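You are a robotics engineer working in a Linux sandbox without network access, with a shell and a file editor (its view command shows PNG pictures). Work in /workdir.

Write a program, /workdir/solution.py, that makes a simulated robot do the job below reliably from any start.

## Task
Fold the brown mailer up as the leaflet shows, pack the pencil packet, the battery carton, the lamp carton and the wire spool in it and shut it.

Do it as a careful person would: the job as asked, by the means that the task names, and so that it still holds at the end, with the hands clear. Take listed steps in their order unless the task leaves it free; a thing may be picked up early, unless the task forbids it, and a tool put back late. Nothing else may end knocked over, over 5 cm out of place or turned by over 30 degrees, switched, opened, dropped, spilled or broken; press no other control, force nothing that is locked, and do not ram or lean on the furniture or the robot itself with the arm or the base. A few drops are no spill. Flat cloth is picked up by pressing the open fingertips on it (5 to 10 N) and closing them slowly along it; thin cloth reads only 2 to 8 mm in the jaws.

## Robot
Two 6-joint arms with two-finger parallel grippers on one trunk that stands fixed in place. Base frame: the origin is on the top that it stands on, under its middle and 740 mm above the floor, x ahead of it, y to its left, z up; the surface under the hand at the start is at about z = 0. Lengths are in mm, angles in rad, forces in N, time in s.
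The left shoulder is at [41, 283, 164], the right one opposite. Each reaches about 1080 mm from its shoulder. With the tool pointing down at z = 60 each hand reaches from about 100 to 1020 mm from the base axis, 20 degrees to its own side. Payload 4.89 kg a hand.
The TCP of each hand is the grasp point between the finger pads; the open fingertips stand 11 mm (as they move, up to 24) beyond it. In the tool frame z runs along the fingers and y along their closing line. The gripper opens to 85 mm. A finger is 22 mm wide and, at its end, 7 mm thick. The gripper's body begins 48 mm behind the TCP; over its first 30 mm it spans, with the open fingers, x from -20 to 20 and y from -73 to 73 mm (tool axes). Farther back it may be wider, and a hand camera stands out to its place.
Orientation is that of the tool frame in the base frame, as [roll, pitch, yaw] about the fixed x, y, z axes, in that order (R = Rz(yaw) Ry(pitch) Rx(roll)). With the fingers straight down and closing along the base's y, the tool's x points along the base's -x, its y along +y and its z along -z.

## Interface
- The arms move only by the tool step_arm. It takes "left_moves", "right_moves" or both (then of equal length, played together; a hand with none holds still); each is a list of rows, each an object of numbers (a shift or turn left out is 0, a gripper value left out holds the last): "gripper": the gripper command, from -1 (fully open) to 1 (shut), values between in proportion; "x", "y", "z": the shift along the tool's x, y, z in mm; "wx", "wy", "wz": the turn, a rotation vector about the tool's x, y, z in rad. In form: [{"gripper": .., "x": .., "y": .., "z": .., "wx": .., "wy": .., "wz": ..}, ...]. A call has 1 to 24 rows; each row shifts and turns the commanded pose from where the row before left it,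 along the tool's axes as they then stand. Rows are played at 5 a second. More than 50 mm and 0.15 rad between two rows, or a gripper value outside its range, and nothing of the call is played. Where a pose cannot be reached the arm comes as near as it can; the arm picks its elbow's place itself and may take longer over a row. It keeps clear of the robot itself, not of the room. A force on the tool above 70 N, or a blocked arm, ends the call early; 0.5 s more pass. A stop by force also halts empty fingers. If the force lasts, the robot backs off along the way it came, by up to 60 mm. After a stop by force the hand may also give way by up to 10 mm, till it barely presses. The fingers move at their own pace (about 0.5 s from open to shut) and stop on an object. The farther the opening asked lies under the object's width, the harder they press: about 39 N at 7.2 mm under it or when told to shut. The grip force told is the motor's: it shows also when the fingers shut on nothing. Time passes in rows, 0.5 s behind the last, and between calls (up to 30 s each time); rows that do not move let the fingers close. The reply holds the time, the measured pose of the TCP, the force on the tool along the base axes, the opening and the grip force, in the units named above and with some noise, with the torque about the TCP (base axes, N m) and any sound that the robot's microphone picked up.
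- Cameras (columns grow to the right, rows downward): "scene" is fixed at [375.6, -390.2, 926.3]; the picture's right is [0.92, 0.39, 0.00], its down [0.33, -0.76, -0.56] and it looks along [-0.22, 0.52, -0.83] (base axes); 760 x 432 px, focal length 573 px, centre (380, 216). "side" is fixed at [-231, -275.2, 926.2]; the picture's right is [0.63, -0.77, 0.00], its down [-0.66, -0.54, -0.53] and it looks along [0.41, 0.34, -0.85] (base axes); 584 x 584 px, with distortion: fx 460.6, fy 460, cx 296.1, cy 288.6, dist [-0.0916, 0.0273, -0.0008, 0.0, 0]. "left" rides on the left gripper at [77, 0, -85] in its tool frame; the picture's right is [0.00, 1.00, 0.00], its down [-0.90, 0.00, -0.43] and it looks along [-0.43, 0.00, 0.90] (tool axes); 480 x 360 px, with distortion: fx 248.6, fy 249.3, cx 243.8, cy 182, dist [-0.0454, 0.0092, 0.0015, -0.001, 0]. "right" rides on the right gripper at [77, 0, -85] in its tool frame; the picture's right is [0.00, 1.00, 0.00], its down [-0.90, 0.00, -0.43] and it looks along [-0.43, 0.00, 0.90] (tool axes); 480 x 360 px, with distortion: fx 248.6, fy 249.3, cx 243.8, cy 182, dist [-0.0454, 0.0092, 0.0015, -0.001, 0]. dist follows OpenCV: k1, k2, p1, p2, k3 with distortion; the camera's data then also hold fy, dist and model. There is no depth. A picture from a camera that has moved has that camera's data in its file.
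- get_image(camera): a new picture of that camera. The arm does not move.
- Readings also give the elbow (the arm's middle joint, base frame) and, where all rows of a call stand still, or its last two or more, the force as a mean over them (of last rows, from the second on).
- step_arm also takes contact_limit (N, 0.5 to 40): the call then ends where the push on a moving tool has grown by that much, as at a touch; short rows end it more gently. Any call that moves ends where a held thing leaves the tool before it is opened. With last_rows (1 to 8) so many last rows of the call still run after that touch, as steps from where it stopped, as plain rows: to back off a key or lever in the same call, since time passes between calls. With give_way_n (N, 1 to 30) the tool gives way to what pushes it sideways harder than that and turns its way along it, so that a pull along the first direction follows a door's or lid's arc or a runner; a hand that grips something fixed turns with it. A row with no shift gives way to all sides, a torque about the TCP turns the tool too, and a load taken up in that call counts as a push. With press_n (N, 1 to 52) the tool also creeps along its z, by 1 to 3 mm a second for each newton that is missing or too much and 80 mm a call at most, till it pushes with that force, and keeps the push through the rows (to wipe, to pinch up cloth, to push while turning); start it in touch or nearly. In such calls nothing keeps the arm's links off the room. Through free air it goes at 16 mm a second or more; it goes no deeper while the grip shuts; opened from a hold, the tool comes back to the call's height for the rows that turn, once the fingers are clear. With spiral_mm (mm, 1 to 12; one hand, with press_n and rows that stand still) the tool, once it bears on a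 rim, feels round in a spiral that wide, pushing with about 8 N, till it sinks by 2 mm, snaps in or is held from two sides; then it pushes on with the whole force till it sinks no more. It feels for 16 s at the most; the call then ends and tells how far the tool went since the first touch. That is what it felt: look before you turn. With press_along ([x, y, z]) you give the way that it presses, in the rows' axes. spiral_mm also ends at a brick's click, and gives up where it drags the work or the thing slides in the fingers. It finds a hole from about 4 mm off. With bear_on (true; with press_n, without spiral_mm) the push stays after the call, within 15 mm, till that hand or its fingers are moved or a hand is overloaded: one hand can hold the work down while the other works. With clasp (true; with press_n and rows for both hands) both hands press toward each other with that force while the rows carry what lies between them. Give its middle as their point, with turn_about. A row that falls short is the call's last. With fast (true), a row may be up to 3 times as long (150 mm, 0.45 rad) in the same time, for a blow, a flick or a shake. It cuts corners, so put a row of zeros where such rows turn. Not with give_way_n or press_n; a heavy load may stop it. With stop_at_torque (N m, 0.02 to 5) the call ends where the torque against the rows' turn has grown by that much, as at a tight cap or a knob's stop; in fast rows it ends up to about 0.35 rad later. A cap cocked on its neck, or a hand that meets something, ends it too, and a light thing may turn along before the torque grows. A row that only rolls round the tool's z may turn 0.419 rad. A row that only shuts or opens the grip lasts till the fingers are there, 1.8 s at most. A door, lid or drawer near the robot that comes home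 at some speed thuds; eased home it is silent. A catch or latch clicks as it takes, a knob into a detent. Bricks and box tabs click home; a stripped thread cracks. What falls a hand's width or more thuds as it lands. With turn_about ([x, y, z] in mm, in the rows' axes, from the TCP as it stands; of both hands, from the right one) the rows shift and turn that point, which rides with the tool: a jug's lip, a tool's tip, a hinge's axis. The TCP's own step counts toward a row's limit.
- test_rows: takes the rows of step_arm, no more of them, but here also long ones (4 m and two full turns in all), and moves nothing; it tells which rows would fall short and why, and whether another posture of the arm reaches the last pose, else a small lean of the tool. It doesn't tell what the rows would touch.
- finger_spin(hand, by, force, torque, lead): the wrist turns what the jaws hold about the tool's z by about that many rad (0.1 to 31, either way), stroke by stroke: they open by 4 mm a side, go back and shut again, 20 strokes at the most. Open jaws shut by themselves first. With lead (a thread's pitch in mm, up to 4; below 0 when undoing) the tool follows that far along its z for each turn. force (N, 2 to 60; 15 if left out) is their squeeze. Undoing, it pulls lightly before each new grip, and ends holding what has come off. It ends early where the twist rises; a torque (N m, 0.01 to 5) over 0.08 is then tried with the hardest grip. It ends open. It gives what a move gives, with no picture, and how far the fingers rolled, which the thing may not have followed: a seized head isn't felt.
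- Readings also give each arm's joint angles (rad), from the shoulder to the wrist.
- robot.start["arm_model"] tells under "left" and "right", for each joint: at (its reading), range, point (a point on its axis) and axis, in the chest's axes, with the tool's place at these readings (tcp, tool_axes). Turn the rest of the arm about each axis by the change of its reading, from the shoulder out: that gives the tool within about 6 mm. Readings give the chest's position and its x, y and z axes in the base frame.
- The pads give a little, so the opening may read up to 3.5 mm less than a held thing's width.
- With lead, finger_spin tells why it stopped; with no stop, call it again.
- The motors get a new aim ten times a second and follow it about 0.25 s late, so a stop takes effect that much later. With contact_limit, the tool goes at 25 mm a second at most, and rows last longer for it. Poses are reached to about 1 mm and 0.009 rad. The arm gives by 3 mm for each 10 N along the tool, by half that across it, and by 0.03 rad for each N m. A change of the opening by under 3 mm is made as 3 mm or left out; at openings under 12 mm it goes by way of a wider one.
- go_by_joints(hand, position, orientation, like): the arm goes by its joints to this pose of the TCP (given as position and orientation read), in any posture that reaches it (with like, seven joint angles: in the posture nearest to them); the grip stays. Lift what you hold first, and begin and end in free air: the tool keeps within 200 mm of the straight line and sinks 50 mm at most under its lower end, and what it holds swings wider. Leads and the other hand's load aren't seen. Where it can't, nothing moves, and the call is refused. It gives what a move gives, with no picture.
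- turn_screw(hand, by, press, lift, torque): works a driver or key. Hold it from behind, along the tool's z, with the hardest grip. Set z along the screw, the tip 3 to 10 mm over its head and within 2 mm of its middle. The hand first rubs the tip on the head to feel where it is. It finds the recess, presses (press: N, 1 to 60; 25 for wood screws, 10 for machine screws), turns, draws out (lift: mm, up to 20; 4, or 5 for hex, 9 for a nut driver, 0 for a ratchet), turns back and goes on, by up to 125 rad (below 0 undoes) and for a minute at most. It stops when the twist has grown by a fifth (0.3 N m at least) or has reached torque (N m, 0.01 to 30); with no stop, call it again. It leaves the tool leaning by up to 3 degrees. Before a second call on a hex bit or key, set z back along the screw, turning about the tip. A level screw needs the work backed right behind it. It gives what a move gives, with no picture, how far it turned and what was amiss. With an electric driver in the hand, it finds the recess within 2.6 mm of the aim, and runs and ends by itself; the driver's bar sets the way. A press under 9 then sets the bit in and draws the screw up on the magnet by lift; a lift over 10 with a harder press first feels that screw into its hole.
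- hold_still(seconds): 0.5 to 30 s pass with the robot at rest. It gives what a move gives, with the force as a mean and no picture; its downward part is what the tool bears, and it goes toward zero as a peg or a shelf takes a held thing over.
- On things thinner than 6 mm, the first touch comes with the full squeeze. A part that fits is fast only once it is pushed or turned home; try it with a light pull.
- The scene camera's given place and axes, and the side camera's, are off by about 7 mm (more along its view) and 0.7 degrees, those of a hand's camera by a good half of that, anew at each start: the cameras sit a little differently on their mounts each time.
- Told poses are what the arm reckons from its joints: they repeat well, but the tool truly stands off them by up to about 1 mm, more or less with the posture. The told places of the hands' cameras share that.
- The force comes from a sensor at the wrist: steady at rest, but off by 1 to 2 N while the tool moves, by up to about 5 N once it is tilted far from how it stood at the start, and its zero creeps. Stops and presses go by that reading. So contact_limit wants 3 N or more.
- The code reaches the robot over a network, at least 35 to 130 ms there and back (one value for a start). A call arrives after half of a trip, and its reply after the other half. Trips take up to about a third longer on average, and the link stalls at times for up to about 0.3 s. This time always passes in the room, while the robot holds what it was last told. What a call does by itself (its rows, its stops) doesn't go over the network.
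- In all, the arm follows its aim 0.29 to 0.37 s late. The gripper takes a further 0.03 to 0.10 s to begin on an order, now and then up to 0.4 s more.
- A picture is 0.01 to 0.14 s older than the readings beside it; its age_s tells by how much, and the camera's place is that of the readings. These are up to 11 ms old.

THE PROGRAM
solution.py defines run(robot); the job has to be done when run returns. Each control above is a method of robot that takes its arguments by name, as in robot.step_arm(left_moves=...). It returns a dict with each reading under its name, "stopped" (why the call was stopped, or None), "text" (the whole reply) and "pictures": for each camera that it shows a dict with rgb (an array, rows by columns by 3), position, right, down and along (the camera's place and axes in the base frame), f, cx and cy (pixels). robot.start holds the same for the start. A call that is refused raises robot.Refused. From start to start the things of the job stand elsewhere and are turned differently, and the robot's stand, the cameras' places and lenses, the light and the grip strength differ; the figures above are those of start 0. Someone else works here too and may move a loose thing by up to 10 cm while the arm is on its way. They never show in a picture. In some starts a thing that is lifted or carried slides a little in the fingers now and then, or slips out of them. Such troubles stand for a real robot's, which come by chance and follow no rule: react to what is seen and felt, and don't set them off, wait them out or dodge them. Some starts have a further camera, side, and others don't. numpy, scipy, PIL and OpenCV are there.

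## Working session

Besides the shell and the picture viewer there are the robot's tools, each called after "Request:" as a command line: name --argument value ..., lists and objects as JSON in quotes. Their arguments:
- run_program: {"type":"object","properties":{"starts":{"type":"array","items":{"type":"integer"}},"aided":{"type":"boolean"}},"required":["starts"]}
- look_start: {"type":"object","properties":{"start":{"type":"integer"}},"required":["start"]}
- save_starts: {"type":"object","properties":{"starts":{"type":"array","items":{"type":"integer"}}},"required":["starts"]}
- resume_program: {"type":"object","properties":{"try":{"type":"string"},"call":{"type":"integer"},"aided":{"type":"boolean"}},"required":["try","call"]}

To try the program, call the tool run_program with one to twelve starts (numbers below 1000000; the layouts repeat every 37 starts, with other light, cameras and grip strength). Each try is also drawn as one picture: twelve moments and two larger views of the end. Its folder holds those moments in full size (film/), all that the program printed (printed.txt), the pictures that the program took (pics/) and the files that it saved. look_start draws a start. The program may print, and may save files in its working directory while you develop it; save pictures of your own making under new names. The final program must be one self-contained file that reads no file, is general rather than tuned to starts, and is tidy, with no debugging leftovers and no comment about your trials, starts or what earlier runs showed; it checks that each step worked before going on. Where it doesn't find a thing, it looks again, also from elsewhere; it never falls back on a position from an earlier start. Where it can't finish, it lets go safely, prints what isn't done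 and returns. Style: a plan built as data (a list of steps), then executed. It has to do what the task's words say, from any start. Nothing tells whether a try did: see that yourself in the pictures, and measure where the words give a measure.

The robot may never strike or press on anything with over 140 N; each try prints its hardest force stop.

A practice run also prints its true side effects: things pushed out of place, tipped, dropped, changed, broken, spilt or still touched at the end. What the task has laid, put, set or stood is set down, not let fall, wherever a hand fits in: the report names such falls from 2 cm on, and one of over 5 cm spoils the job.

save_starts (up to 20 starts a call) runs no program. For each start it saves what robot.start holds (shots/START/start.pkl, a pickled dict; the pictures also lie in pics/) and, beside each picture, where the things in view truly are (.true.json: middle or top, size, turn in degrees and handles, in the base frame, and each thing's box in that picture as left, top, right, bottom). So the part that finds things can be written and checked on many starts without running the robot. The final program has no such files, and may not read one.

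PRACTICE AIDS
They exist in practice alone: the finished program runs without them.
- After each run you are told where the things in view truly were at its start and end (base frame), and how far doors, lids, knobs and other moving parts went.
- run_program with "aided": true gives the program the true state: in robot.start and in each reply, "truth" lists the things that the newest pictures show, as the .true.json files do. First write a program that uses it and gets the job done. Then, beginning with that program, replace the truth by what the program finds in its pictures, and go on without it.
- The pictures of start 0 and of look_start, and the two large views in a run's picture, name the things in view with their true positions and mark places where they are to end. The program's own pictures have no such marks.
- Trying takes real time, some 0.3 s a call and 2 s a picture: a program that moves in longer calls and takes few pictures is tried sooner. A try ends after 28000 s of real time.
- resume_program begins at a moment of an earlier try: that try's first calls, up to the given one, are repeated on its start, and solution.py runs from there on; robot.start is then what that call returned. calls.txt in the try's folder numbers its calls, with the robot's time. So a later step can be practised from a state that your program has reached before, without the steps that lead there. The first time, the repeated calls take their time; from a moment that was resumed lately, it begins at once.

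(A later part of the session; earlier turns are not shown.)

Request:
run_program --starts '[26,27,28,29,30,31]'

```text
start 26: the program ran to its end; ended at 914 s after 543 calls; force stops 0; side effects: none; picture: runs/115_start26/film.png
truly, at the start (base frame, mm): brown mailer middle [112.0, 195.0, 2.0], turned -113.0 degrees; pencil packet middle [221.0, -168.0, 13.0], turned -87.0 degrees; brown mailer inside top [115.0, 193.0, 3.0], turned -113.0 degrees; battery carton middle [159.0, -156.0, 14.0], turned -95.0 degrees; lamp carton middle [96.0, -179.0, 13.0], turned -84.0 degrees; wire spool middle [31.0, -161.0, 14.0], turned -90.0 degrees; mailer leaflet middle [555.0, 121.0, 133.0], turned -76.0 degrees; orange t-shirt middle [359.0, -441.0, 39.0], its own corners (two of the hem, then the upper outer ends) [[419.0, -417.0, 5.0], [368.0, -464.0, 5.0], [251.0, -430.0, 5.0], [334.0, -402.0, 5.0]], the middle of its top edge [343.0, -419.0, 80.0], 17% lying open; calculator middle [620.0, -475.0, 10.0], turned -102.0 degrees; grey work board middle [555.0, 155.0, 700.0], turned -90.0 degrees; shirt tub middle [340.0, -455.0, 35.0], turned 0.0 degrees; small generator middle [475.0, 43.0, 723.0], turned 90.0 degrees; brown mailer tuck flap middle [355.0, 91.0, 2.0], turned to -0.0 degrees (shut 90.0, open 0.0); rotor hub middle [475.0, -15.0, 701.0], turned -90.0 degrees; brown mailer left lid wing middle [321.0, 225.0, 2.0], turned to 0.0 degrees (shut 90.0, open 0.0); brown mailer lid middle [277.0, 124.0, 2.0], turned to -0.0 degrees (shut 90.0, open 0.0)
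truly, at the end (base frame, mm): brown mailer middle [274.0, 101.0, 2.0], turned -96.0 degrees; pencil packet middle [284.0, 158.0, 12.0], turned -6.0 degrees; brown mailer inside top [278.0, 101.0, 3.0], turned -96.0 degrees; battery carton middle [292.0, 46.0, 13.0], turned 2.0 degrees; lamp carton middle [296.0, 104.0, 12.0], turned -7.0 degrees; wire spool middle [245.0, 76.0, 13.0], turned -108.0 degrees; brown mailer right wall top middle [263.0, 6.0, 65.0], turned to 83.2 degrees (shut 90.0, open 0.0); brown mailer left wall top middle [284.0, 196.0, 65.0], turned to 86.3 degrees (shut 90.0, open 0.0); brown mailer right back ear middle [295.0, 3.0, 31.0], turned to 89.5 degrees (shut 90.0, open 0.0); brown mailer right lid wing middle [265.0, 14.0, 39.0], turned to 89.1 degrees (shut 90.0, open 0.0); brown mailer right outer wall middle [263.0, 3.0, 33.0], turned to 89.6 degrees (shut 90.0, open 0.0); brown mailer right inner wall middle [264.0, 10.0, 34.0], turned to 96.1 degrees (shut 90.0, open 0.0); brown mailer left back ear middle [316.0, 192.0, 31.0], turned to 89.5 degrees (shut 90.0, open 0.0); brown mailer left outer wall middle [285.0, 199.0, 33.0], turned to 89.6 degrees (shut 90.0, open 0.0); brown mailer left lid wing middle [284.0, 188.0, 39.0], turned to 89.5 degrees (shut 90.0, open 0.0); brown mailer left inner wall middle [284.0, 192.0, 34.0], turned to 93.0 degrees (shut 90.0, open 0.0)
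truly, parts that move: brown mailer tuck flap turns from 90 (shut) to 0 (open) degrees: -0 at the start, -41.8 to 116.8 on the way, 88.4 at the end; brown mailer left lid wing turns from 90 (shut) to 0 (open) degrees: 0 at the start, -0.6 to 172 on the way, 89.5 at the end; brown mailer lid turns from 90 (shut) to 0 (open) degrees: -0 at the start, -58.5 to 91.2 on the way, 91.1 at the end; brown mailer left back ear turns from 90 (shut) to 0 (open) degrees: 0 at the start, -27 to 172 on the way, 89.5 at the end; brown mailer right lid wing turns from 90 (shut) to 0 (open) degrees: 0 at the start, -1.6 to 172 on the way, 89.1 at the end; brown mailer back wall turns from 90 (shut) to 0 (open) degrees: -0 at the start, -0.1 to 147.3 on the way, 91.2 at the end; brown mailer left wall top turns from 90 (shut) to 0 (open) degrees: 0 at the start, -0.1 to 87.9 on the way, 86.3 at the end; brown mailer left inner wall turns from 90 (shut) to 0 (open) degrees: 0 at the start, 0 to 134.6 on the way, 93 at the end
The mailer is folded, packed and shut.

start 27: the program ran to its end; ended at 901 s after 540 calls; force stops 0; side effects: none; picture: runs/115_start27/film.png
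truly, at the start (base frame, mm): brown mailer middle [147.0, 170.0, 2.0], turned -126.0 degrees; pencil packet middle [212.0, -165.0, 13.0], turned -88.0 degrees; brown mailer inside top [150.0, 168.0, 3.0], turned -126.0 degrees; battery carton middle [150.0, -152.0, 14.0], turned -96.0 degrees; lamp carton middle [87.0, -173.0, 13.0], turned -85.0 degrees; wire spool middle [22.0, -155.0, 14.0], turned -91.0 degrees; mailer leaflet middle [578.0, 126.0, 133.0], turned -80.0 degrees; orange t-shirt middle [359.0, -441.0, 39.0], its own corners (two of the hem, then the upper outer ends) [[419.0, -417.0, 5.0], [368.0, -464.0, 5.0], [251.0, -430.0, 5.0], [334.0, -402.0, 5.0]], the middle of its top edge [343.0, -419.0, 80.0], 17% lying open; shirt tub middle [340.0, -455.0, 35.0], turned 0.0 degrees; calculator middle [620.0, -475.0, 10.0], turned -102.0 degrees; brown mailer left lid wing middle [357.0, 152.0, 2.0], turned to 0.0 degrees (shut 90.0, open 0.0); brown mailer tuck flap middle [360.0, 13.0, 2.0], turned to -0.0 degrees (shut 90.0, open 0.0); brown mailer lid middle [291.0, 64.0, 2.0], turned to -0.0 degrees (shut 90.0, open 0.0); brown mailer left back ear middle [290.0, 215.0, 2.0], turned to 0.0 degrees (shut 90.0, open 0.0); grey work board middle [555.0, 155.0, 700.0], turned -90.0 degrees
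truly, at the end (base frame, mm): brown mailer middle [273.0, 105.0, 2.0], turned -97.0 degrees; pencil packet middle [284.0, 160.0, 12.0], turned -6.0 degrees; brown mailer inside top [277.0, 104.0, 3.0], turned -97.0 degrees; battery carton middle [290.0, 48.0, 13.0], turned -1.0 degrees; lamp carton middle [294.0, 107.0, 12.0], turned -8.0 degrees; wire spool middle [243.0, 81.0, 13.0], turned -110.0 degrees; brown mailer right wall top middle [262.0, 10.0, 65.0], turned to 85.1 degrees (shut 90.0, open 0.0); brown mailer left wall top middle [285.0, 199.0, 65.0], turned to 86.1 degrees (shut 90.0, open 0.0); brown mailer right back ear middle [294.0, 6.0, 31.0], turned to 89.5 degrees (shut 90.0, open 0.0); brown mailer right lid wing middle [263.0, 18.0, 39.0], turned to 89.1 degrees (shut 90.0, open 0.0); brown mailer right outer wall middle [261.0, 7.0, 33.0], turned to 89.6 degrees (shut 90.0, open 0.0); brown mailer right inner wall middle [262.0, 14.0, 34.0], turned to 94.2 degrees (shut 90.0, open 0.0); brown mailer left back ear middle [317.0, 195.0, 31.0], turned to 89.5 degrees (shut 90.0, open 0.0); brown mailer left outer wall middle [285.0, 203.0, 33.0], turned to 89.6 degrees (shut 90.0, open 0.0); brown mailer left lid wing middle [285.0, 191.0, 39.0], turned to 89.1 degrees (shut 90.0, open 0.0); brown mailer left inner wall middle [285.0, 196.0, 34.0], turned to 93.3 degrees (shut 90.0, open 0.0)
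truly, parts that move: brown mailer left lid wing turns from 90 (shut) to 0 (open) degrees: 0 at the start, -1.2 to 172 on the way, 89.1 at the end; brown mailer tuck flap turns from 90 (shut) to 0 (open) degrees: -0 at the start, -41.4 to 117 on the way, 88.4 at the end; brown mailer lid turns from 90 (shut) to 0 (open) degrees: -0 at the start, -59 to 91.2 on the way, 91.2 at the end; brown mailer left back ear turns from 90 (shut) to 0 (open) degrees: 0 at the start, -27 to 172 on the way, 89.5 at the end; brown mailer left inner wall turns from 90 (shut) to 0 (open) degrees: 0 at the start, 0 to 128.6 on the way, 93.3 at the end; brown mailer left wall top turns from 90 (shut) to 0 (open) degrees: 0 at the start, 0 to 87.6 on the way, 86.1 at the end; brown mailer left outer wall turns from 90 (shut) to 0 (open) degrees: -0 at the start, -0 to 90.5 on the way, 89.6 at the end; brown mailer right lid wing turns from 90 (shut) to 0 (open) degrees: 0 at the start, -2.1 to 172 on the way, 89.1 at the end
The mailer is folded, packed and shut.

start 28: the program ran to its end; ended at 866 s after 539 calls; force stops 0; side effects: none; picture: runs/115_start28/film.png
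truly, at the start (base frame, mm): brown mailer middle [35.0, 185.0, 2.0], turned -110.0 degrees; pencil packet middle [212.0, -155.0, 13.0], turned -87.0 degrees; brown mailer inside top [38.0, 183.0, 3.0], turned -110.0 degrees; battery carton middle [150.0, -142.0, 14.0], turned -95.0 degrees; lamp carton middle [87.0, -164.0, 13.0], turned -84.0 degrees; wire spool middle [22.0, -146.0, 14.0], turned -90.0 degrees; mailer leaflet middle [526.0, 88.0, 133.0], turned -80.0 degrees; calculator middle [620.0, -475.0, 10.0], turned -102.0 degrees; orange t-shirt middle [359.0, -441.0, 39.0], its own corners (two of the hem, then the upper outer ends) [[419.0, -417.0, 5.0], [368.0, -464.0, 5.0], [251.0, -431.0, 5.0], [334.0, -402.0, 5.0]], the middle of its top edge [343.0, -419.0, 80.0], 17% lying open; brown mailer tuck flap middle [284.0, 96.0, 2.0], turned to -0.0 degrees (shut 90.0, open 0.0); shirt tub middle [340.0, -455.0, 35.0], turned 0.0 degrees; brown mailer left lid wing middle [241.0, 228.0, 2.0], turned to 0.0 degrees (shut 90.0, open 0.0); brown mailer lid middle [204.0, 125.0, 2.0], turned to -0.0 degrees (shut 90.0, open 0.0)
truly, at the end (base frame, mm): brown mailer middle [275.0, 103.0, 2.0], turned -96.0 degrees; pencil packet middle [285.0, 157.0, 12.0], turned -5.0 degrees; brown mailer inside top [279.0, 103.0, 3.0], turned -96.0 degrees; battery carton middle [294.0, 46.0, 13.0], turned -1.0 degrees; lamp carton middle [297.0, 102.0, 12.0], turned -5.0 degrees; wire spool middle [244.0, 78.0, 13.0], turned -108.0 degrees; brown mailer right wall top middle [266.0, 8.0, 65.0], turned to 82.7 degrees (shut 90.0, open 0.0); brown mailer left wall top middle [285.0, 198.0, 64.0], turned to 93.6 degrees (shut 90.0, open 0.0); brown mailer right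 back ear middle [298.0, 5.0, 31.0], turned to 89.5 degrees (shut 90.0, open 0.0); brown mailer right lid wing middle [267.0, 16.0, 39.0], turned to 89.1 degrees (shut 90.0, open 0.0); brown mailer right outer wall middle [265.0, 5.0, 33.0], turned to 89.6 degrees (shut 90.0, open 0.0); brown mailer right inner wall middle [266.0, 12.0, 34.0], turned to 96.6 degrees (shut 90.0, open 0.0); brown mailer left back ear middle [317.0, 195.0, 31.0], turned to 89.5 degrees (shut 90.0, open 0.0); brown mailer left outer wall middle [285.0, 201.0, 33.0], turned to 89.6 degrees (shut 90.0, open 0.0); brown mailer left lid wing middle [285.0, 190.0, 39.0], turned to 89.0 degrees (shut 90.0, open 0.0); brown mailer left inner wall middle [284.0, 194.0, 33.0], turned to 85.7 degrees (shut 90.0, open 0.0)
truly, parts that move: brown mailer tuck flap turns from 90 (shut) to 0 (open) degrees: -0 at the start, -42.2 to 117.3 on the way, 88.2 at the end; brown mailer left lid wing turns from 90 (shut) to 0 (open) degrees: 0 at the start, -0.6 to 172 on the way, 89 at the end; brown mailer lid turns from 90 (shut) to 0 (open) degrees: -0 at the start, -59.1 to 91.4 on the way, 91.4 at the end; brown mailer left back ear turns from 90 (shut) to 0 (open) degrees: 0 at the start, -27 to 172 on the way, 89.5 at the end; brown mailer right lid wing turns from 90 (shut) to 0 (open) degrees: 0 at the start, -0.2 to 172 on the way, 89.1 at the end; brown mailer back wall turns from 90 (shut) to 0 (open) degrees: -0 at the start, -0 to 147.4 on the way, 90.9 at the end; brown mailer left inner wall turns from 90 (shut) to 0 (open) degrees: 0 at the start, 0 to 108.7 on the way, 85.7 at the end; brown mailer left outer wall turns from 90 (shut) to 0 (open) degrees: -0 at the start, -0 to 90.4 on the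 way, 89.6 at the end
The mailer is folded, packed and shut.

start 29: the program ran to its end; ended at 931 s after 537 calls; force stops 0; side effects: none; picture: runs/115_start29/film.png
truly, at the start (base frame, mm): brown mailer middle [50.0, 198.0, 2.0], turned -90.0 degrees; pencil packet middle [212.0, -180.0, 13.0], turned -87.0 degrees; brown mailer inside top [54.0, 198.0, 3.0], turned -90.0 degrees; battery carton middle [150.0, -168.0, 14.0], turned -95.0 degrees; lamp carton middle [87.0, -190.0, 13.0], turned -84.0 degrees; wire spool middle [22.0, -172.0, 14.0], turned -90.0 degrees; mailer leaflet middle [538.0, 90.0, 133.0], turned -105.0 degrees; calculator middle [620.0, -475.0, 10.0], turned -102.0 degrees; grey work board middle [555.0, 155.0, 700.0], turned -90.0 degrees; small generator middle [475.0, 43.0, 723.0], turned 90.0 degrees; orange t-shirt middle [359.0, -441.0, 39.0], its own corners (two of the hem, then the upper outer ends) [[419.0, -417.0, 5.0], [368.0, -464.0, 5.0], [251.0, -431.0, 5.0], [334.0, -402.0, 5.0]], the middle of its top edge [343.0, -419.0, 80.0], 17% lying open; rotor hub middle [475.0, -15.0, 701.0], turned -90.0 degrees; locking disc middle [475.0, -73.0, 696.0], turned -90.0 degrees; shirt tub middle [340.0, -455.0, 35.0], turned 0.0 degrees; brown mailer tuck flap middle [315.0, 200.0, 2.0], turned to -0.0 degrees (shut 90.0, open 0.0); spindle cap middle [475.0, -131.0, 700.0], turned 90.0 degrees
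truly, at the end (base frame, mm): brown mailer middle [274.0, 103.0, 2.0], turned -96.0 degrees; pencil packet middle [284.0, 159.0, 12.0], turned -4.0 degrees; brown mailer inside top [278.0, 102.0, 3.0], turned -96.0 degrees; battery carton middle [296.0, 43.0, 13.0], turned 3.0 degrees; lamp carton middle [294.0, 105.0, 12.0], turned -6.0 degrees; wire spool middle [243.0, 77.0, 13.0], turned -108.0 degrees; brown mailer right wall top middle [264.0, 8.0, 65.0], turned to 83.8 degrees (shut 90.0, open 0.0); brown mailer left wall top middle [284.0, 197.0, 64.0], turned to 92.9 degrees (shut 90.0, open 0.0); brown mailer right back ear middle [296.0, 5.0, 31.0], turned to 89.5 degrees (shut 90.0, open 0.0); brown mailer right lid wing middle [265.0, 16.0, 39.0], turned to 89.2 degrees (shut 90.0, open 0.0); brown mailer right outer wall middle [264.0, 5.0, 33.0], turned to 89.6 degrees (shut 90.0, open 0.0); brown mailer right inner wall middle [264.0, 12.0, 34.0], turned to 95.5 degrees (shut 90.0, open 0.0); brown mailer left back ear middle [316.0, 194.0, 31.0], turned to 89.5 degrees (shut 90.0, open 0.0); brown mailer left outer wall middle [285.0, 201.0, 33.0], turned to 89.6 degrees (shut 90.0, open 0.0); brown mailer left lid wing middle [284.0, 189.0, 39.0], turned to 89.1 degrees (shut 90.0, open 0.0); brown mailer left inner wall middle [284.0, 193.0, 33.0], turned to 86.4 degrees (shut 90.0, open 0.0)
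truly, parts that move: brown mailer tuck flap turns from 90 (shut) to 0 (open) degrees: -0 at the start, -42.4 to 117.3 on the way, 88.3 at the end; brown mailer right lid wing turns from 90 (shut) to 0 (open) degrees: 0 at the start, 0 to 172 on the way, 89.2 at the end; brown mailer left lid wing turns from 90 (shut) to 0 (open) degrees: 0 at the start, -1 to 172 on the way, 89.1 at the end; brown mailer lid turns from 90 (shut) to 0 (open) degrees: -0 at the start, -59 to 91.3 on the way, 91.3 at the end; brown mailer back wall turns from 90 (shut) to 0 (open) degrees: -0 at the start, -0.1 to 147.1 on the way, 91 at the end; brown mailer left back ear turns from 90 (shut) to 0 (open) degrees: 0 at the start, -26.1 to 172 on the way, 89.5 at the end; brown mailer right back ear turns from 90 (shut) to 0 (open) degrees: 0 at the start, -26.1 to 159.3 on the way, 89.5 at the end; brown mailer left outer wall turns from 90 (shut) to 0 (open) degrees: -0 at the start, -0 to 90.5 on the way, 89.6 at the end
The mailer is folded, packed and shut.

start 30: the program ran to its end; ended at 940 s after 579 calls; force stops 0; side effects: none; picture: runs/115_start30/film.png
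truly, at the start (base frame, mm): brown mailer middle [100.0, 222.0, 2.0], turned -62.0 degrees; pencil packet middle [215.0, -165.0, 13.0], turned -87.0 degrees; brown mailer inside top [103.0, 223.0, 3.0], turned -62.0 degrees; battery carton middle [153.0, -153.0, 14.0], turned -95.0 degrees; lamp carton middle [90.0, -175.0, 13.0], turned -84.0 degrees; wire spool middle [25.0, -157.0, 14.0], turned -90.0 degrees; mailer leaflet middle [575.0, 141.0, 133.0], turned -98.0 degrees; brown mailer tuck flap middle [334.0, 345.0, 2.0], turned to -0.0 degrees (shut 90.0, open 0.0); brown mailer right lid wing middle [311.0, 208.0, 2.0], turned to 0.0 degrees (shut 90.0, open 0.0); brown mailer lid middle [258.0, 305.0, 2.0], turned to -0.0 degrees (shut 90.0, open 0.0); calculator middle [620.0, -475.0, 10.0], turned -102.0 degrees; orange t-shirt middle [359.0, -441.0, 39.0], its own corners (two of the hem, then the upper outer ends) [[419.0, -417.0, 5.0], [368.0, -464.0, 5.0], [251.0, -431.0, 5.0], [334.0, -402.0, 5.0]], the middle of its top edge [343.0, -419.0, 80.0], 17% lying open; brown mailer right back ear middle [235.0, 156.0, 2.0], turned to 0.0 degrees (shut 90.0, open 0.0); shirt tub middle [340.0, -455.0, 35.0], turned 0.0 degrees; spacer sleeve middle [545.0, 325.0, 712.0], turned -90.0 degrees; brown mailer left lid wing middle [207.0, 403.0, 2.0], turned to 0.0 degrees (shut 90.0, open 0.0)
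truly, at the end (base frame, mm): brown mailer middle [274.0, 105.0, 2.0], turned -97.0 degrees; pencil packet middle [287.0, 160.0, 12.0], turned -6.0 degrees; brown mailer inside top [278.0, 104.0, 3.0], turned -97.0 degrees; battery carton middle [293.0, 42.0, 13.0], turned 1.0 degrees; lamp carton middle [296.0, 105.0, 12.0], turned -7.0 degrees; wire spool middle [244.0, 80.0, 13.0], turned -110.0 degrees; brown mailer right wall top middle [262.0, 10.0, 65.0], turned to 80.4 degrees (shut 90.0, open 0.0); brown mailer left wall top middle [286.0, 199.0, 64.0], turned to 93.3 degrees (shut 90.0, open 0.0); brown mailer right back ear middle [294.0, 6.0, 31.0], turned to 89.5 degrees (shut 90.0, open 0.0); brown mailer right lid wing middle [264.0, 18.0, 39.0], turned to 89.1 degrees (shut 90.0, open 0.0); brown mailer right outer wall middle [262.0, 7.0, 33.0], turned to 89.6 degrees (shut 90.0, open 0.0); brown mailer right inner wall middle [263.0, 14.0, 35.0], turned to 98.9 degrees (shut 90.0, open 0.0); brown mailer left back ear middle [318.0, 195.0, 31.0], turned to 89.5 degrees (shut 90.0, open 0.0); brown mailer left outer wall middle [286.0, 202.0, 33.0], turned to 89.6 degrees (shut 90.0, open 0.0); brown mailer left lid wing middle [285.0, 191.0, 39.0], turned to 89.0 degrees (shut 90.0, open 0.0); brown mailer left inner wall middle [285.0, 195.0, 33.0], turned to 86.1 degrees (shut 90.0, open 0.0)
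truly, parts that move: brown mailer tuck flap turns from 90 (shut) to 0 (open) degrees: -0 at the start, -41.6 to 116.6 on the way, 88.4 at the end; brown mailer right lid wing turns from 90 (shut) to 0 (open) degrees: 0 at the start, -2.1 to 172 on the way, 89.1 at the end; brown mailer lid turns from 90 (shut) to 0 (open) degrees: -0 at the start, -59 to 91.2 on the way, 91.2 at the end; brown mailer right back ear turns from 90 (shut) to 0 (open) degrees: 0 at the start, -25 to 158.7 on the way, 89.5 at the end; brown mailer left lid wing turns from 90 (shut) to 0 (open) degrees: 0 at the start, -0.9 to 172 on the way, 89 at the end; brown mailer back wall turns from 90 (shut) to 0 (open) degrees: -0 at the start, -0.1 to 146.7 on the way, 91.1 at the end; brown mailer right inner wall turns from 90 (shut) to 0 (open) degrees: 0 at the start, 0 to 139.1 on the way, 98.9 at the end; brown mailer right outer wall turns from 90 (shut) to 0 (open) degrees: -0 at the start, -0.1 to 97.4 on the way, 89.6 at the end
While trying to pack the pencil packet: the fingers could not get round the pencil packet; the pencil packet is not in the box.
The mailer is folded, packed and shut.

start 31: the program ran to its end; ended at 916 s after 545 calls; force stops 0; side effects: none; picture: runs/115_start31/film.png
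truly, at the start (base frame, mm): brown mailer middle [131.0, 169.0, 2.0], turned -104.0 degrees; pencil packet middle [210.0, -174.0, 13.0], turned -87.0 degrees; brown mailer inside top [135.0, 168.0, 3.0], turned -104.0 degrees; battery carton middle [148.0, -161.0, 14.0], turned -95.0 degrees; lamp carton middle [85.0, -183.0, 13.0], turned -84.0 degrees; wire spool middle [20.0, -164.0, 14.0], turned -90.0 degrees; mailer leaflet middle [584.0, 80.0, 133.0], turned -79.0 degrees; calculator middle [620.0, -475.0, 10.0], turned -102.0 degrees; grey work board middle [555.0, 155.0, 700.0], turned -90.0 degrees; brown mailer tuck flap middle [387.0, 103.0, 2.0], turned to -0.0 degrees (shut 90.0, open 0.0); orange t-shirt middle [359.0, -441.0, 39.0], its own corners (two of the hem, then the upper outer ends) [[419.0, -417.0, 5.0], [368.0, -464.0, 5.0], [251.0, -431.0, 5.0], [334.0, -402.0, 5.0]], the middle of its top edge [343.0, -419.0, 80.0], 17% lying open; brown mailer left lid wing middle [333.0, 231.0, 2.0], turned to 0.0 degrees (shut 90.0, open 0.0); brown mailer lid middle [305.0, 124.0, 2.0], turned to -0.0 degrees (shut 90.0, open 0.0); shirt tub middle [340.0, -455.0, 35.0], turned 0.0 degrees; locking disc middle [475.0, -73.0, 696.0], turned -90.0 degrees; brown mailer right lid wing middle [278.0, 17.0, 2.0], turned to 0.0 degrees (shut 90.0, open 0.0)
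truly, at the end (base frame, mm): brown mailer middle [275.0, 103.0, 2.0], turned -97.0 degrees; pencil packet middle [289.0, 159.0, 12.0], turned -8.0 degrees; brown mailer inside top [279.0, 103.0, 3.0], turned -97.0 degrees; battery carton middle [294.0, 44.0, 13.0], turned 2.0 degrees; lamp carton middle [297.0, 105.0, 12.0], turned -7.0 degrees; wire spool middle [246.0, 78.0, 13.0], turned -110.0 degrees; brown mailer right wall top middle [263.0, 9.0, 65.0], turned to 82.4 degrees (shut 90.0, open 0.0); brown mailer left wall top middle [287.0, 198.0, 65.0], turned to 89.1 degrees (shut 90.0, open 0.0); brown mailer right back ear middle [295.0, 5.0, 31.0], turned to 89.5 degrees (shut 90.0, open 0.0); brown mailer right lid wing middle [265.0, 16.0, 39.0], turned to 89.1 degrees (shut 90.0, open 0.0); brown mailer right outer wall middle [263.0, 5.0, 33.0], turned to 89.6 degrees (shut 90.0, open 0.0); brown mailer right inner wall middle [264.0, 13.0, 34.0], turned to 96.8 degrees (shut 90.0, open 0.0); brown mailer left back ear middle [319.0, 194.0, 31.0], turned to 89.5 degrees (shut 90.0, open 0.0); brown mailer left outer wall middle [287.0, 201.0, 33.0], turned to 89.6 degrees (shut 90.0, open 0.0); brown mailer left lid wing middle [287.0, 190.0, 39.0], turned to 89.1 degrees (shut 90.0, open 0.0); brown mailer left inner wall middle [287.0, 194.0, 34.0], turned to 90.2 degrees (shut 90.0, open 0.0)
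truly, parts that move: brown mailer tuck flap turns from 90 (shut) to 0 (open) degrees: -0 at the start, -42.1 to 117 on the way, 88.3 at the end; brown mailer left lid wing turns from 90 (shut) to 0 (open) degrees: 0 at the start, -1 to 172 on the way, 89.1 at the end; brown mailer lid turns from 90 (shut) to 0 (open) degrees: -0 at the start, -58.5 to 91.3 on the way, 91.3 at the end; brown mailer right lid wing turns from 90 (shut) to 0 (open) degrees: 0 at the start, -0.4 to 172 on the way, 89.1 at the end; brown mailer left back ear turns from 90 (shut) to 0 (open) degrees: 0 at the start, -24.4 to 172 on the way, 89.5 at the end; brown mailer back wall turns from 90 (shut) to 0 (open) degrees: -0 at the start, -0 to 146.5 on the way, 91 at the end; brown mailer left wall top turns from 90 (shut) to 0 (open) degrees: 0 at the start, -0.3 to 90.7 on the way, 89.1 at the end; brown mailer left outer wall turns from 90 (shut) to 0 (open) degrees: -0 at the start, -0 to 90.6 on the way, 89.6 at the end
The mailer is folded, packed and shut.
```

View /workdir/runs/115_start30/film.png

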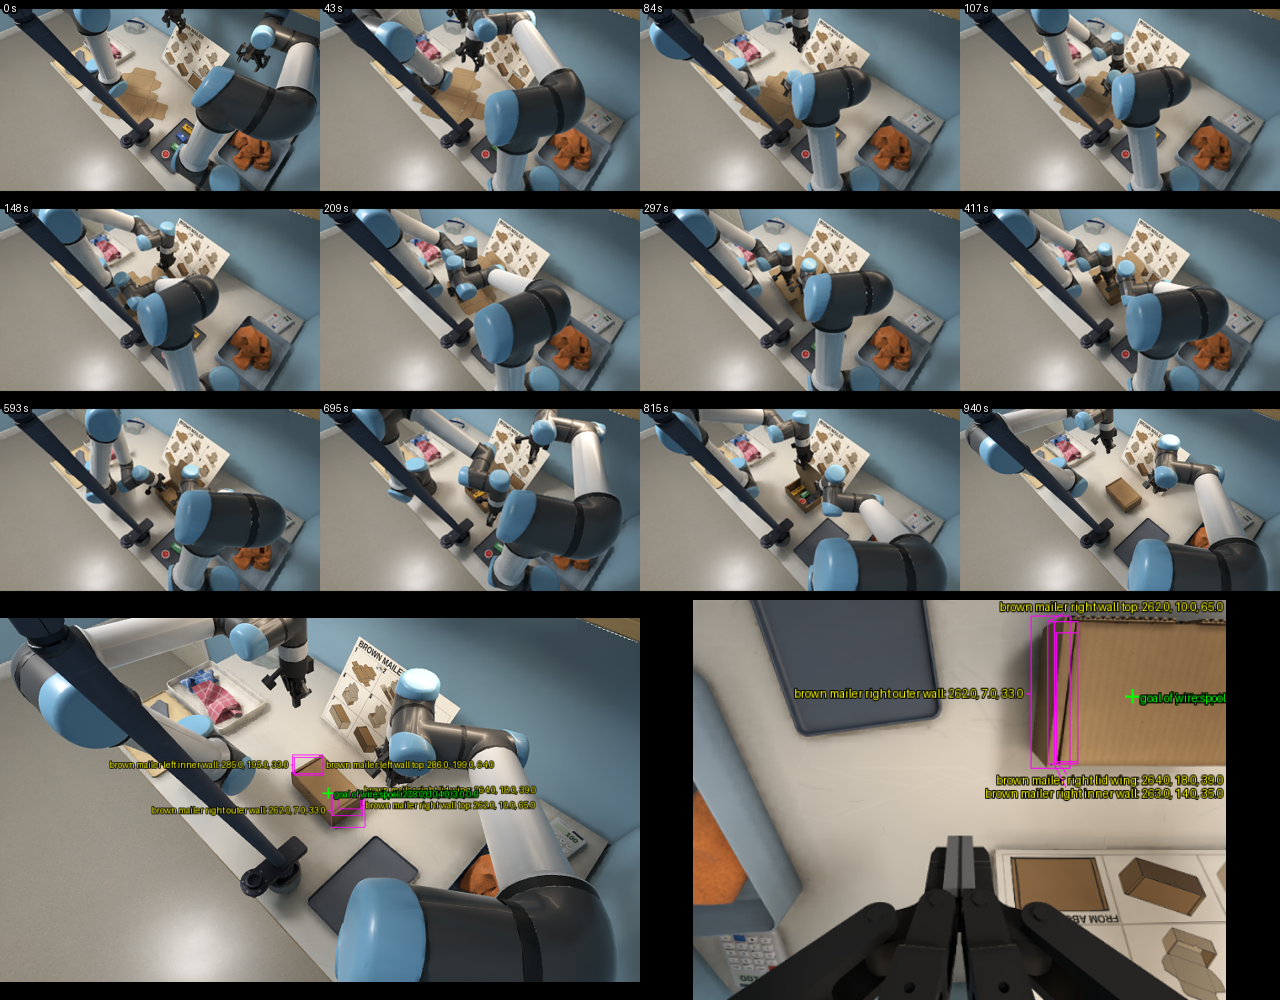

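Request:
run_program --starts '[32,33,34,35,36]'

```text
start 32: the program ran to its end; ended at 956 s after 542 calls; force stops 0; side effects: none; picture: runs/116_start32/film.png
truly, at the start (base frame, mm): brown mailer middle [109.0, 206.0, 2.0], turned -120.0 degrees; pencil packet middle [218.0, -165.0, 13.0], turned -87.0 degrees; brown mailer inside top [112.0, 204.0, 3.0], turned -120.0 degrees; battery carton middle [156.0, -154.0, 14.0], turned -95.0 degrees; lamp carton middle [93.0, -176.0, 13.0], turned -84.0 degrees; wire spool middle [28.0, -158.0, 14.0], turned -90.0 degrees; mailer leaflet middle [533.0, 97.0, 133.0], turned -75.0 degrees; calculator middle [620.0, -475.0, 10.0], turned -102.0 degrees; brown mailer left lid wing middle [320.0, 211.0, 2.0], turned to 0.0 degrees (shut 90.0, open 0.0); brown mailer tuck flap middle [338.0, 74.0, 2.0], turned to -0.0 degrees (shut 90.0, open 0.0); orange t-shirt middle [359.0, -441.0, 39.0], its own corners (two of the hem, then the upper outer ends) [[419.0, -417.0, 5.0], [368.0, -464.0, 5.0], [251.0, -430.0, 5.0], [334.0, -402.0, 5.0]], the middle of its top edge [343.0, -419.0, 80.0], 17% lying open; brown mailer lid middle [264.0, 116.0, 2.0], turned to -0.0 degrees (shut 90.0, open 0.0); grey work board middle [555.0, 155.0, 700.0], turned -90.0 degrees; shirt tub middle [340.0, -455.0, 35.0], turned 0.0 degrees
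truly, at the end (base frame, mm): brown mailer middle [277.0, 103.0, 2.0], turned -96.0 degrees; pencil packet middle [285.0, 158.0, 12.0], turned -4.0 degrees; brown mailer inside top [281.0, 102.0, 3.0], turned -96.0 degrees; battery carton middle [299.0, 45.0, 13.0], turned 5.0 degrees; lamp carton middle [299.0, 104.0, 12.0], turned -6.0 degrees; wire spool middle [247.0, 78.0, 13.0], turned -108.0 degrees; brown mailer right wall top middle [268.0, 8.0, 65.0], turned to 85.2 degrees (shut 90.0, open 0.0); brown mailer left wall top middle [287.0, 198.0, 65.0], turned to 89.6 degrees (shut 90.0, open 0.0); brown mailer right back ear middle [300.0, 5.0, 31.0], turned to 89.5 degrees (shut 90.0, open 0.0); brown mailer right lid wing middle [269.0, 16.0, 39.0], turned to 89.3 degrees (shut 90.0, open 0.0); brown mailer right outer wall middle [267.0, 5.0, 33.0], turned to 89.6 degrees (shut 90.0, open 0.0); brown mailer right inner wall middle [268.0, 12.0, 34.0], turned to 94.1 degrees (shut 90.0, open 0.0); brown mailer left back ear middle [319.0, 194.0, 31.0], turned to 89.5 degrees (shut 90.0, open 0.0); brown mailer left outer wall middle [288.0, 201.0, 33.0], turned to 89.6 degrees (shut 90.0, open 0.0); brown mailer left lid wing middle [287.0, 190.0, 39.0], turned to 89.5 degrees (shut 90.0, open 0.0); brown mailer left inner wall middle [287.0, 194.0, 34.0], turned to 89.7 degrees (shut 90.0, open 0.0)
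truly, parts that move: brown mailer left lid wing turns from 90 (shut) to 0 (open) degrees: 0 at the start, -0.5 to 172 on the way, 89.5 at the end; brown mailer tuck flap turns from 90 (shut) to 0 (open) degrees: -0 at the start, -41.6 to 116.9 on the way, 88.4 at the end; brown mailer lid turns from 90 (shut) to 0 (open) degrees: -0 at the start, -58.4 to 91.2 on the way, 91.2 at the end; brown mailer left back ear turns from 90 (shut) to 0 (open) degrees: 0 at the start, -25.6 to 172 on the way, 89.5 at the end; brown mailer left inner wall turns from 90 (shut) to 0 (open) degrees: 0 at the start, -0.1 to 136.3 on the way, 89.7 at the end; brown mailer left wall top turns from 90 (shut) to 0 (open) degrees: 0 at the start, -0.2 to 91.2 on the way, 89.6 at the end; brown mailer left outer wall turns from 90 (shut) to 0 (open) degrees: -0 at the start, -0.1 to 90.5 on the way, 89.6 at the end; brown mailer back wall turns from 90 (shut) to 0 (open) degrees: -0 at the start, -0 to 146.9 on the way, 91.1 at the end
The mailer is folded, packed and shut.

start 33: the program ran to its end; ended at 892 s after 540 calls; force stops 0; side effects: none; picture: runs/116_start33/film.png
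truly, at the start (base frame, mm): brown mailer middle [27.0, 199.0, 2.0], turned -90.0 degrees; pencil packet middle [217.0, -164.0, 13.0], turned -87.0 degrees; brown mailer inside top [31.0, 199.0, 3.0], turned -90.0 degrees; battery carton middle [156.0, -152.0, 14.0], turned -95.0 degrees; lamp carton middle [92.0, -174.0, 13.0], turned -84.0 degrees; wire spool middle [28.0, -156.0, 14.0], turned -90.0 degrees; mailer leaflet middle [598.0, 158.0, 133.0], turned -83.0 degrees; orange t-shirt middle [359.0, -441.0, 39.0], its own corners (two of the hem, then the upper outer ends) [[419.0, -417.0, 5.0], [368.0, -464.0, 5.0], [251.0, -431.0, 5.0], [334.0, -402.0, 5.0]], the middle of its top edge [343.0, -419.0, 80.0], 17% lying open; calculator middle [620.0, -475.0, 10.0], turned -102.0 degrees; shirt tub middle [340.0, -455.0, 35.0], turned 0.0 degrees; brown mailer tuck flap middle [291.0, 198.0, 2.0], turned to -0.0 degrees (shut 90.0, open 0.0); grey work board middle [555.0, 155.0, 700.0], turned -90.0 degrees; tower base middle [555.0, 155.0, 708.0], turned -90.0 degrees; brown mailer lid middle [206.0, 198.0, 2.0], turned to -0.0 degrees (shut 90.0, open 0.0); brown mailer right lid wing middle [206.0, 88.0, 2.0], turned to 0.0 degrees (shut 90.0, open 0.0); small generator middle [475.0, 43.0, 723.0], turned 90.0 degrees
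truly, at the end (base frame, mm): brown mailer middle [274.0, 105.0, 2.0], turned -97.0 degrees; pencil packet middle [284.0, 161.0, 12.0], turned -6.0 degrees; battery carton middle [294.0, 47.0, 13.0], turned 4.0 degrees; brown mailer right wall top middle [263.0, 11.0, 65.0], turned to 82.2 degrees (shut 90.0, open 0.0); brown mailer left wall top middle [285.0, 200.0, 64.0], turned to 92.7 degrees (shut 90.0, open 0.0); brown mailer right back ear middle [295.0, 7.0, 31.0], turned to 89.5 degrees (shut 90.0, open 0.0); brown mailer right lid wing middle [265.0, 19.0, 39.0], turned to 89.1 degrees (shut 90.0, open 0.0); brown mailer right outer wall middle [263.0, 8.0, 33.0], turned to 89.6 degrees (shut 90.0, open 0.0); brown mailer right inner wall middle [264.0, 15.0, 34.0], turned to 97.1 degrees (shut 90.0, open 0.0); brown mailer left outer wall middle [286.0, 203.0, 33.0], turned to 89.6 degrees (shut 90.0, open 0.0); brown mailer left lid wing middle [285.0, 192.0, 39.0], turned to 89.0 degrees (shut 90.0, open 0.0); brown mailer left inner wall middle [285.0, 196.0, 33.0], turned to 86.7 degrees (shut 90.0, open 0.0); brown mailer right front ear middle [231.0, 15.0, 32.0], turned to 89.5 degrees (shut 90.0, open 0.0); brown mailer left front ear middle [253.0, 204.0, 32.0], turned to 89.5 degrees (shut 90.0, open 0.0); brown mailer lid middle [275.0, 105.0, 62.0], turned to 91.3 degrees (shut 90.0, open 0.0); brown mailer back wall middle [332.0, 99.0, 33.0], turned to 91.0 degrees (shut 90.0, open 0.0)
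truly, parts that move: brown mailer tuck flap turns from 90 (shut) to 0 (open) degrees: -0 at the start, -41.6 to 117 on the way, 88.3 at the end; brown mailer lid turns from 90 (shut) to 0 (open) degrees: -0 at the start, -59.9 to 91.3 on the way, 91.3 at the end; brown mailer right lid wing turns from 90 (shut) to 0 (open) degrees: 0 at the start, -0.7 to 172 on the way, 89.1 at the end; brown mailer left lid wing turns from 90 (shut) to 0 (open) degrees: 0 at the start, -0.7 to 172 on the way, 89 at the end; brown mailer back wall turns from 90 (shut) to 0 (open) degrees: -0 at the start, -0 to 147.8 on the way, 91 at the end; brown mailer left back ear turns from 90 (shut) to 0 (open) degrees: 0 at the start, -28.1 to 172 on the way, 89.5 at the end; brown mailer right back ear turns from 90 (shut) to 0 (open) degrees: 0 at the start, -28.1 to 158.8 on the way, 89.5 at the end; brown mailer left outer wall turns from 90 (shut) to 0 (open) degrees: -0 at the start, -0 to 90.4 on the way, 89.6 at the end
The mailer is folded, packed and shut.

start 34: the program ran to its end; ended at 939 s after 540 calls; force stops 0; side effects: none; picture: runs/116_start34/film.png
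truly, at the start (base frame, mm): brown mailer middle [123.0, 218.0, 2.0], turned -86.0 degrees; pencil packet middle [225.0, -148.0, 13.0], turned -87.0 degrees; brown mailer inside top [127.0, 218.0, 3.0], turned -86.0 degrees; battery carton middle [163.0, -136.0, 14.0], turned -95.0 degrees; lamp carton middle [100.0, -159.0, 13.0], turned -84.0 degrees; wire spool middle [35.0, -141.0, 14.0], turned -90.0 degrees; mailer leaflet middle [541.0, 105.0, 133.0], turned -105.0 degrees; brown mailer tuck flap middle [387.0, 237.0, 2.0], turned to -0.0 degrees (shut 90.0, open 0.0); calculator middle [620.0, -475.0, 10.0], turned -102.0 degrees; brown mailer lid middle [302.0, 231.0, 2.0], turned to -0.0 degrees (shut 90.0, open 0.0); brown mailer right lid wing middle [310.0, 121.0, 2.0], turned to 0.0 degrees (shut 90.0, open 0.0); brown mailer left lid wing middle [295.0, 341.0, 2.0], turned to 0.0 degrees (shut 90.0, open 0.0); orange t-shirt middle [359.0, -441.0, 39.0], its own corners (two of the hem, then the upper outer ends) [[419.0, -417.0, 5.0], [368.0, -464.0, 5.0], [251.0, -430.0, 5.0], [334.0, -402.0, 5.0]], the middle of its top edge [343.0, -419.0, 80.0], 17% lying open
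truly, at the end (base frame, mm): brown mailer middle [273.0, 104.0, 2.0], turned -96.0 degrees; pencil packet middle [285.0, 159.0, 12.0], turned -4.0 degrees; brown mailer inside top [277.0, 104.0, 3.0], turned -96.0 degrees; battery carton middle [293.0, 45.0, 13.0], turned 0.0 degrees; lamp carton middle [291.0, 97.0, 12.0], turned -6.0 degrees; wire spool middle [238.0, 74.0, 13.0], turned -107.0 degrees; brown mailer right wall top middle [264.0, 10.0, 65.0], turned to 82.7 degrees (shut 90.0, open 0.0); brown mailer left wall top middle [283.0, 199.0, 64.0], turned to 92.6 degrees (shut 90.0, open 0.0); brown mailer right back ear middle [296.0, 6.0, 31.0], turned to 89.5 degrees (shut 90.0, open 0.0); brown mailer right lid wing middle [265.0, 17.0, 39.0], turned to 89.5 degrees (shut 90.0, open 0.0); brown mailer right outer wall middle [263.0, 6.0, 33.0], turned to 89.6 degrees (shut 90.0, open 0.0); brown mailer right inner wall middle [264.0, 13.0, 34.0], turned to 96.6 degrees (shut 90.0, open 0.0); brown mailer left back ear middle [315.0, 196.0, 31.0], turned to 89.5 degrees (shut 90.0, open 0.0); brown mailer left outer wall middle [283.0, 202.0, 33.0], turned to 89.6 degrees (shut 90.0, open 0.0); brown mailer left lid wing middle [283.0, 191.0, 39.0], turned to 89.3 degrees (shut 90.0, open 0.0); brown mailer left inner wall middle [283.0, 195.0, 33.0], turned to 86.8 degrees (shut 90.0, open 0.0)
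truly, parts that move: brown mailer tuck flap turns from 90 (shut) to 0 (open) degrees: -0 at the start, -42 to 116.9 on the way, 88.3 at the end; brown mailer lid turns from 90 (shut) to 0 (open) degrees: -0 at the start, -58.6 to 91.3 on the way, 91.3 at the end; brown mailer right lid wing turns from 90 (shut) to 0 (open) degrees: 0 at the start, -0.1 to 172 on the way, 89.5 at the end; brown mailer left lid wing turns from 90 (shut) to 0 (open) degrees: 0 at the start, -0.8 to 172 on the way, 89.3 at the end; brown mailer back wall turns from 90 (shut) to 0 (open) degrees: -0 at the start, -0.1 to 147.2 on the way, 91 at the end; brown mailer left back ear turns from 90 (shut) to 0 (open) degrees: 0 at the start, -26.4 to 172 on the way, 89.5 at the end; brown mailer right back ear turns from 90 (shut) to 0 (open) degrees: 0 at the start, -26.4 to 158.8 on the way, 89.5 at the end; brown mailer right outer wall turns from 90 (shut) to 0 (open) degrees: -0 at the start, -0.1 to 97.5 on the way, 89.6 at the end
The mailer is folded, packed and shut.

start 35: the program ran to its end; ended at 874 s after 530 calls; force stops 0; side effects: none; picture: runs/116_start35/film.png
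truly, at the start (base frame, mm): brown mailer middle [14.0, 166.0, 2.0], turned -78.0 degrees; pencil packet middle [224.0, -160.0, 13.0], turned -87.0 degrees; brown mailer inside top [18.0, 167.0, 3.0], turned -78.0 degrees; battery carton middle [162.0, -148.0, 14.0], turned -95.0 degrees; lamp carton middle [99.0, -170.0, 13.0], turned -84.0 degrees; wire spool middle [34.0, -152.0, 14.0], turned -90.0 degrees; mailer leaflet middle [587.0, 177.0, 133.0], turned -97.0 degrees; orange t-shirt middle [359.0, -441.0, 39.0], its own corners (two of the hem, then the upper outer ends) [[419.0, -417.0, 5.0], [368.0, -464.0, 5.0], [251.0, -430.0, 5.0], [334.0, -402.0, 5.0]], the middle of its top edge [343.0, -419.0, 80.0], 17% lying open; shirt tub middle [340.0, -455.0, 35.0], turned 0.0 degrees; calculator middle [620.0, -475.0, 10.0], turned -102.0 degrees; brown mailer tuck flap middle [274.0, 220.0, 2.0], turned to -0.0 degrees (shut 90.0, open 0.0); brown mailer right lid wing middle [213.0, 95.0, 2.0], turned to 0.0 degrees (shut 90.0, open 0.0)
truly, at the end (base frame, mm): brown mailer middle [274.0, 104.0, 2.0], turned -97.0 degrees; pencil packet middle [285.0, 160.0, 12.0], turned -6.0 degrees; brown mailer inside top [278.0, 104.0, 3.0], turned -97.0 degrees; battery carton middle [292.0, 47.0, 13.0], turned 0.0 degrees; lamp carton middle [296.0, 105.0, 12.0], turned -7.0 degrees; wire spool middle [244.0, 80.0, 13.0], turned -109.0 degrees; brown mailer right wall top middle [264.0, 10.0, 65.0], turned to 82.0 degrees (shut 90.0, open 0.0); brown mailer left wall top middle [285.0, 199.0, 65.0], turned to 84.2 degrees (shut 90.0, open 0.0); brown mailer right back ear middle [295.0, 6.0, 31.0], turned to 89.5 degrees (shut 90.0, open 0.0); brown mailer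 right lid wing middle [265.0, 18.0, 39.0], turned to 89.1 degrees (shut 90.0, open 0.0); brown mailer right outer wall middle [263.0, 7.0, 33.0], turned to 89.6 degrees (shut 90.0, open 0.0); brown mailer right inner wall middle [264.0, 14.0, 34.0], turned to 97.3 degrees (shut 90.0, open 0.0); brown mailer left back ear middle [317.0, 195.0, 31.0], turned to 89.5 degrees (shut 90.0, open 0.0); brown mailer left outer wall middle [286.0, 202.0, 33.0], turned to 89.6 degrees (shut 90.0, open 0.0); brown mailer left lid wing middle [285.0, 191.0, 39.0], turned to 89.2 degrees (shut 90.0, open 0.0); brown mailer left inner wall middle [285.0, 195.0, 34.0], turned to 95.1 degrees (shut 90.0, open 0.0)
truly, parts that move: brown mailer tuck flap turns from 90 (shut) to 0 (open) degrees: -0 at the start, -41.7 to 117.3 on the way, 88.4 at the end; brown mailer right lid wing turns from 90 (shut) to 0 (open) degrees: 0 at the start, -1.5 to 172 on the way, 89.1 at the end; brown mailer lid turns from 90 (shut) to 0 (open) degrees: -0 at the start, -58.6 to 91.2 on the way, 91.2 at the end; brown mailer left lid wing turns from 90 (shut) to 0 (open) degrees: 0 at the start, -0.9 to 172 on the way, 89.2 at the end; brown mailer back wall turns from 90 (shut) to 0 (open) degrees: -0 at the start, -0.1 to 147.4 on the way, 91.1 at the end; brown mailer left back ear turns from 90 (shut) to 0 (open) degrees: 0 at the start, -27.1 to 172 on the way, 89.5 at the end; brown mailer right back ear turns from 90 (shut) to 0 (open) degrees: 0 at the start, -27.1 to 160.4 on the way, 89.5 at the end; brown mailer right outer wall turns from 90 (shut) to 0 (open) degrees: -0 at the start, -0.1 to 97.8 on the way, 89.6 at the end
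The mailer is folded, packed and shut.

start 36: the program ran to its end; ended at 146 s after 89 calls; force stops 0; side effects: none; picture: runs/116_start36/film.png
truly, at the start (base frame, mm): brown mailer middle [50.0, 176.0, 2.0], turned -67.0 degrees; pencil packet middle [212.0, -155.0, 13.0], turned -88.0 degrees; brown mailer inside top [54.0, 178.0, 3.0], turned -67.0 degrees; battery carton middle [151.0, -143.0, 14.0], turned -96.0 degrees; lamp carton middle [87.0, -164.0, 13.0], turned -85.0 degrees; wire spool middle [22.0, -145.0, 14.0], turned -91.0 degrees; mailer leaflet middle [614.0, 178.0, 133.0], turned -93.0 degrees; calculator middle [620.0, -475.0, 10.0], turned -102.0 degrees; brown mailer right lid wing middle [259.0, 146.0, 2.0], turned to 0.0 degrees (shut 90.0, open 0.0); brown mailer tuck flap middle [293.0, 281.0, 2.0], turned to -0.0 degrees (shut 90.0, open 0.0); orange t-shirt middle [359.0, -441.0, 39.0], its own corners (two of the hem, then the upper outer ends) [[419.0, -417.0, 5.0], [368.0, -464.0, 5.0], [251.0, -431.0, 5.0], [334.0, -402.0, 5.0]], the middle of its top edge [343.0, -419.0, 80.0], 17% lying open; shirt tub middle [340.0, -455.0, 35.0], turned 0.0 degrees; grey work board middle [555.0, 155.0, 700.0], turned -90.0 degrees; brown mailer lid middle [215.0, 248.0, 2.0], turned to -0.0 degrees (shut 90.0, open 0.0); tower base middle [555.0, 155.0, 708.0], turned -90.0 degrees; brown mailer right back ear middle [180.0, 101.0, 2.0], turned to 0.0 degrees (shut 90.0, open 0.0)
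truly, at the end (base frame, mm): brown mailer middle [76.0, 178.0, 2.0], turned -65.0 degrees; pencil packet middle [212.0, -155.0, 13.0], turned -88.0 degrees; brown mailer inside top [79.0, 180.0, 3.0], turned -65.0 degrees; battery carton middle [151.0, -143.0, 14.0], turned -96.0 degrees; lamp carton middle [87.0, -164.0, 13.0], turned -85.0 degrees; wire spool middle [22.0, -145.0, 14.0], turned -91.0 degrees; brown mailer right back ear middle [207.0, 106.0, 2.0], turned to 0.2 degrees (shut 90.0, open 0.0); brown mailer tuck flap middle [307.0, 285.0, 23.0], turned to 50.8 degrees (shut 90.0, open 0.0); brown mailer right outer wall middle [130.0, 60.0, 2.0], turned to -0.0 degrees (shut 90.0, open 0.0); brown mailer right wall top middle [145.0, 29.0, 2.0], turned to 0.0 degrees (shut 90.0, open 0.0); brown mailer right inner wall middle [159.0, -2.0, 2.0], turned to 0.0 degrees (shut 90.0, open 0.0); brown mailer right lid wing middle [285.0, 154.0, 2.0], turned to 0.4 degrees (shut 90.0, open 0.0); brown mailer back wall middle [158.0, 216.0, 2.0], turned to -0.0 degrees (shut 90.0, open 0.0); brown mailer lid middle [239.0, 254.0, 2.0], turned to 0.0 degrees (shut 90.0, open 0.0); brown mailer right front ear middle [45.0, 31.0, 2.0], turned to 0.0 degrees (shut 90.0, open 0.0); mailer leaflet middle [614.0, 178.0, 133.0], turned -93.0 degrees
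truly, parts that move: brown mailer right lid wing turns from 90 (shut) to 0 (open) degrees: 0 at the start, 0 to 0.4 on the way, 0.4 at the end; brown mailer tuck flap turns from 90 (shut) to 0 (open) degrees: -0 at the start, -0 to 104.1 on the way, 50.8 at the end; brown mailer lid turns from 90 (shut) to 0 (open) degrees: -0 at the start, -0 to 0.1 on the way, 0 at the end; brown mailer right back ear turns from 90 (shut) to 0 (open) degrees: 0 at the start, 0 to 0.2 on the way, 0.2 at the end; brown mailer left lid wing turns from 90 (shut) to 0 (open) degrees: 0 at the start, 0 to 0.1 on the way, 0.1 at the end; brown mailer back wall turns from 90 (shut) to 0 (open) degrees: -0 at the start, -0.1 to -0 on the way, -0 at the end; brown mailer left back ear turns from 90 (shut) to 0 (open) degrees: 0 at the start, 0 to 0 on the way, 0 at the end; brown mailer right outer wall turns from 90 (shut) to 0 (open) degrees: -0 at the start, -0 to -0 on the way, -0 at the end
While trying to lift the lid and the back wall: the left hand fell short of its pose; the back wall stands at -0 degrees; the lid stands at 2 degrees.
While trying to lift the lid and the back wall: the left hand fell short of its pose; the back wall stands at -0 degrees; the lid stands at 1 degrees.
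While trying to lift the lid and the back wall: the left hand fell short of its pose; the back wall stands at -0 degrees; the lid stands at 2 degrees.
Not done: lift the lid and the back wall; fold the back wall; push the box out; fold the front wall; fold the right front ear; fold the right back ear; fold the left front ear; fold the left back ear; fold the right side; square the left front ear; square the left back ear; fold the left side; slide the box to the tray; pack the pencil packet; pack the battery carton; make room between them; pack the lamp carton; pack the wire spool; fold the right wing; fold the left wing; bend the tuck flap; shut the lid; press the lid home; take the hands away.
```

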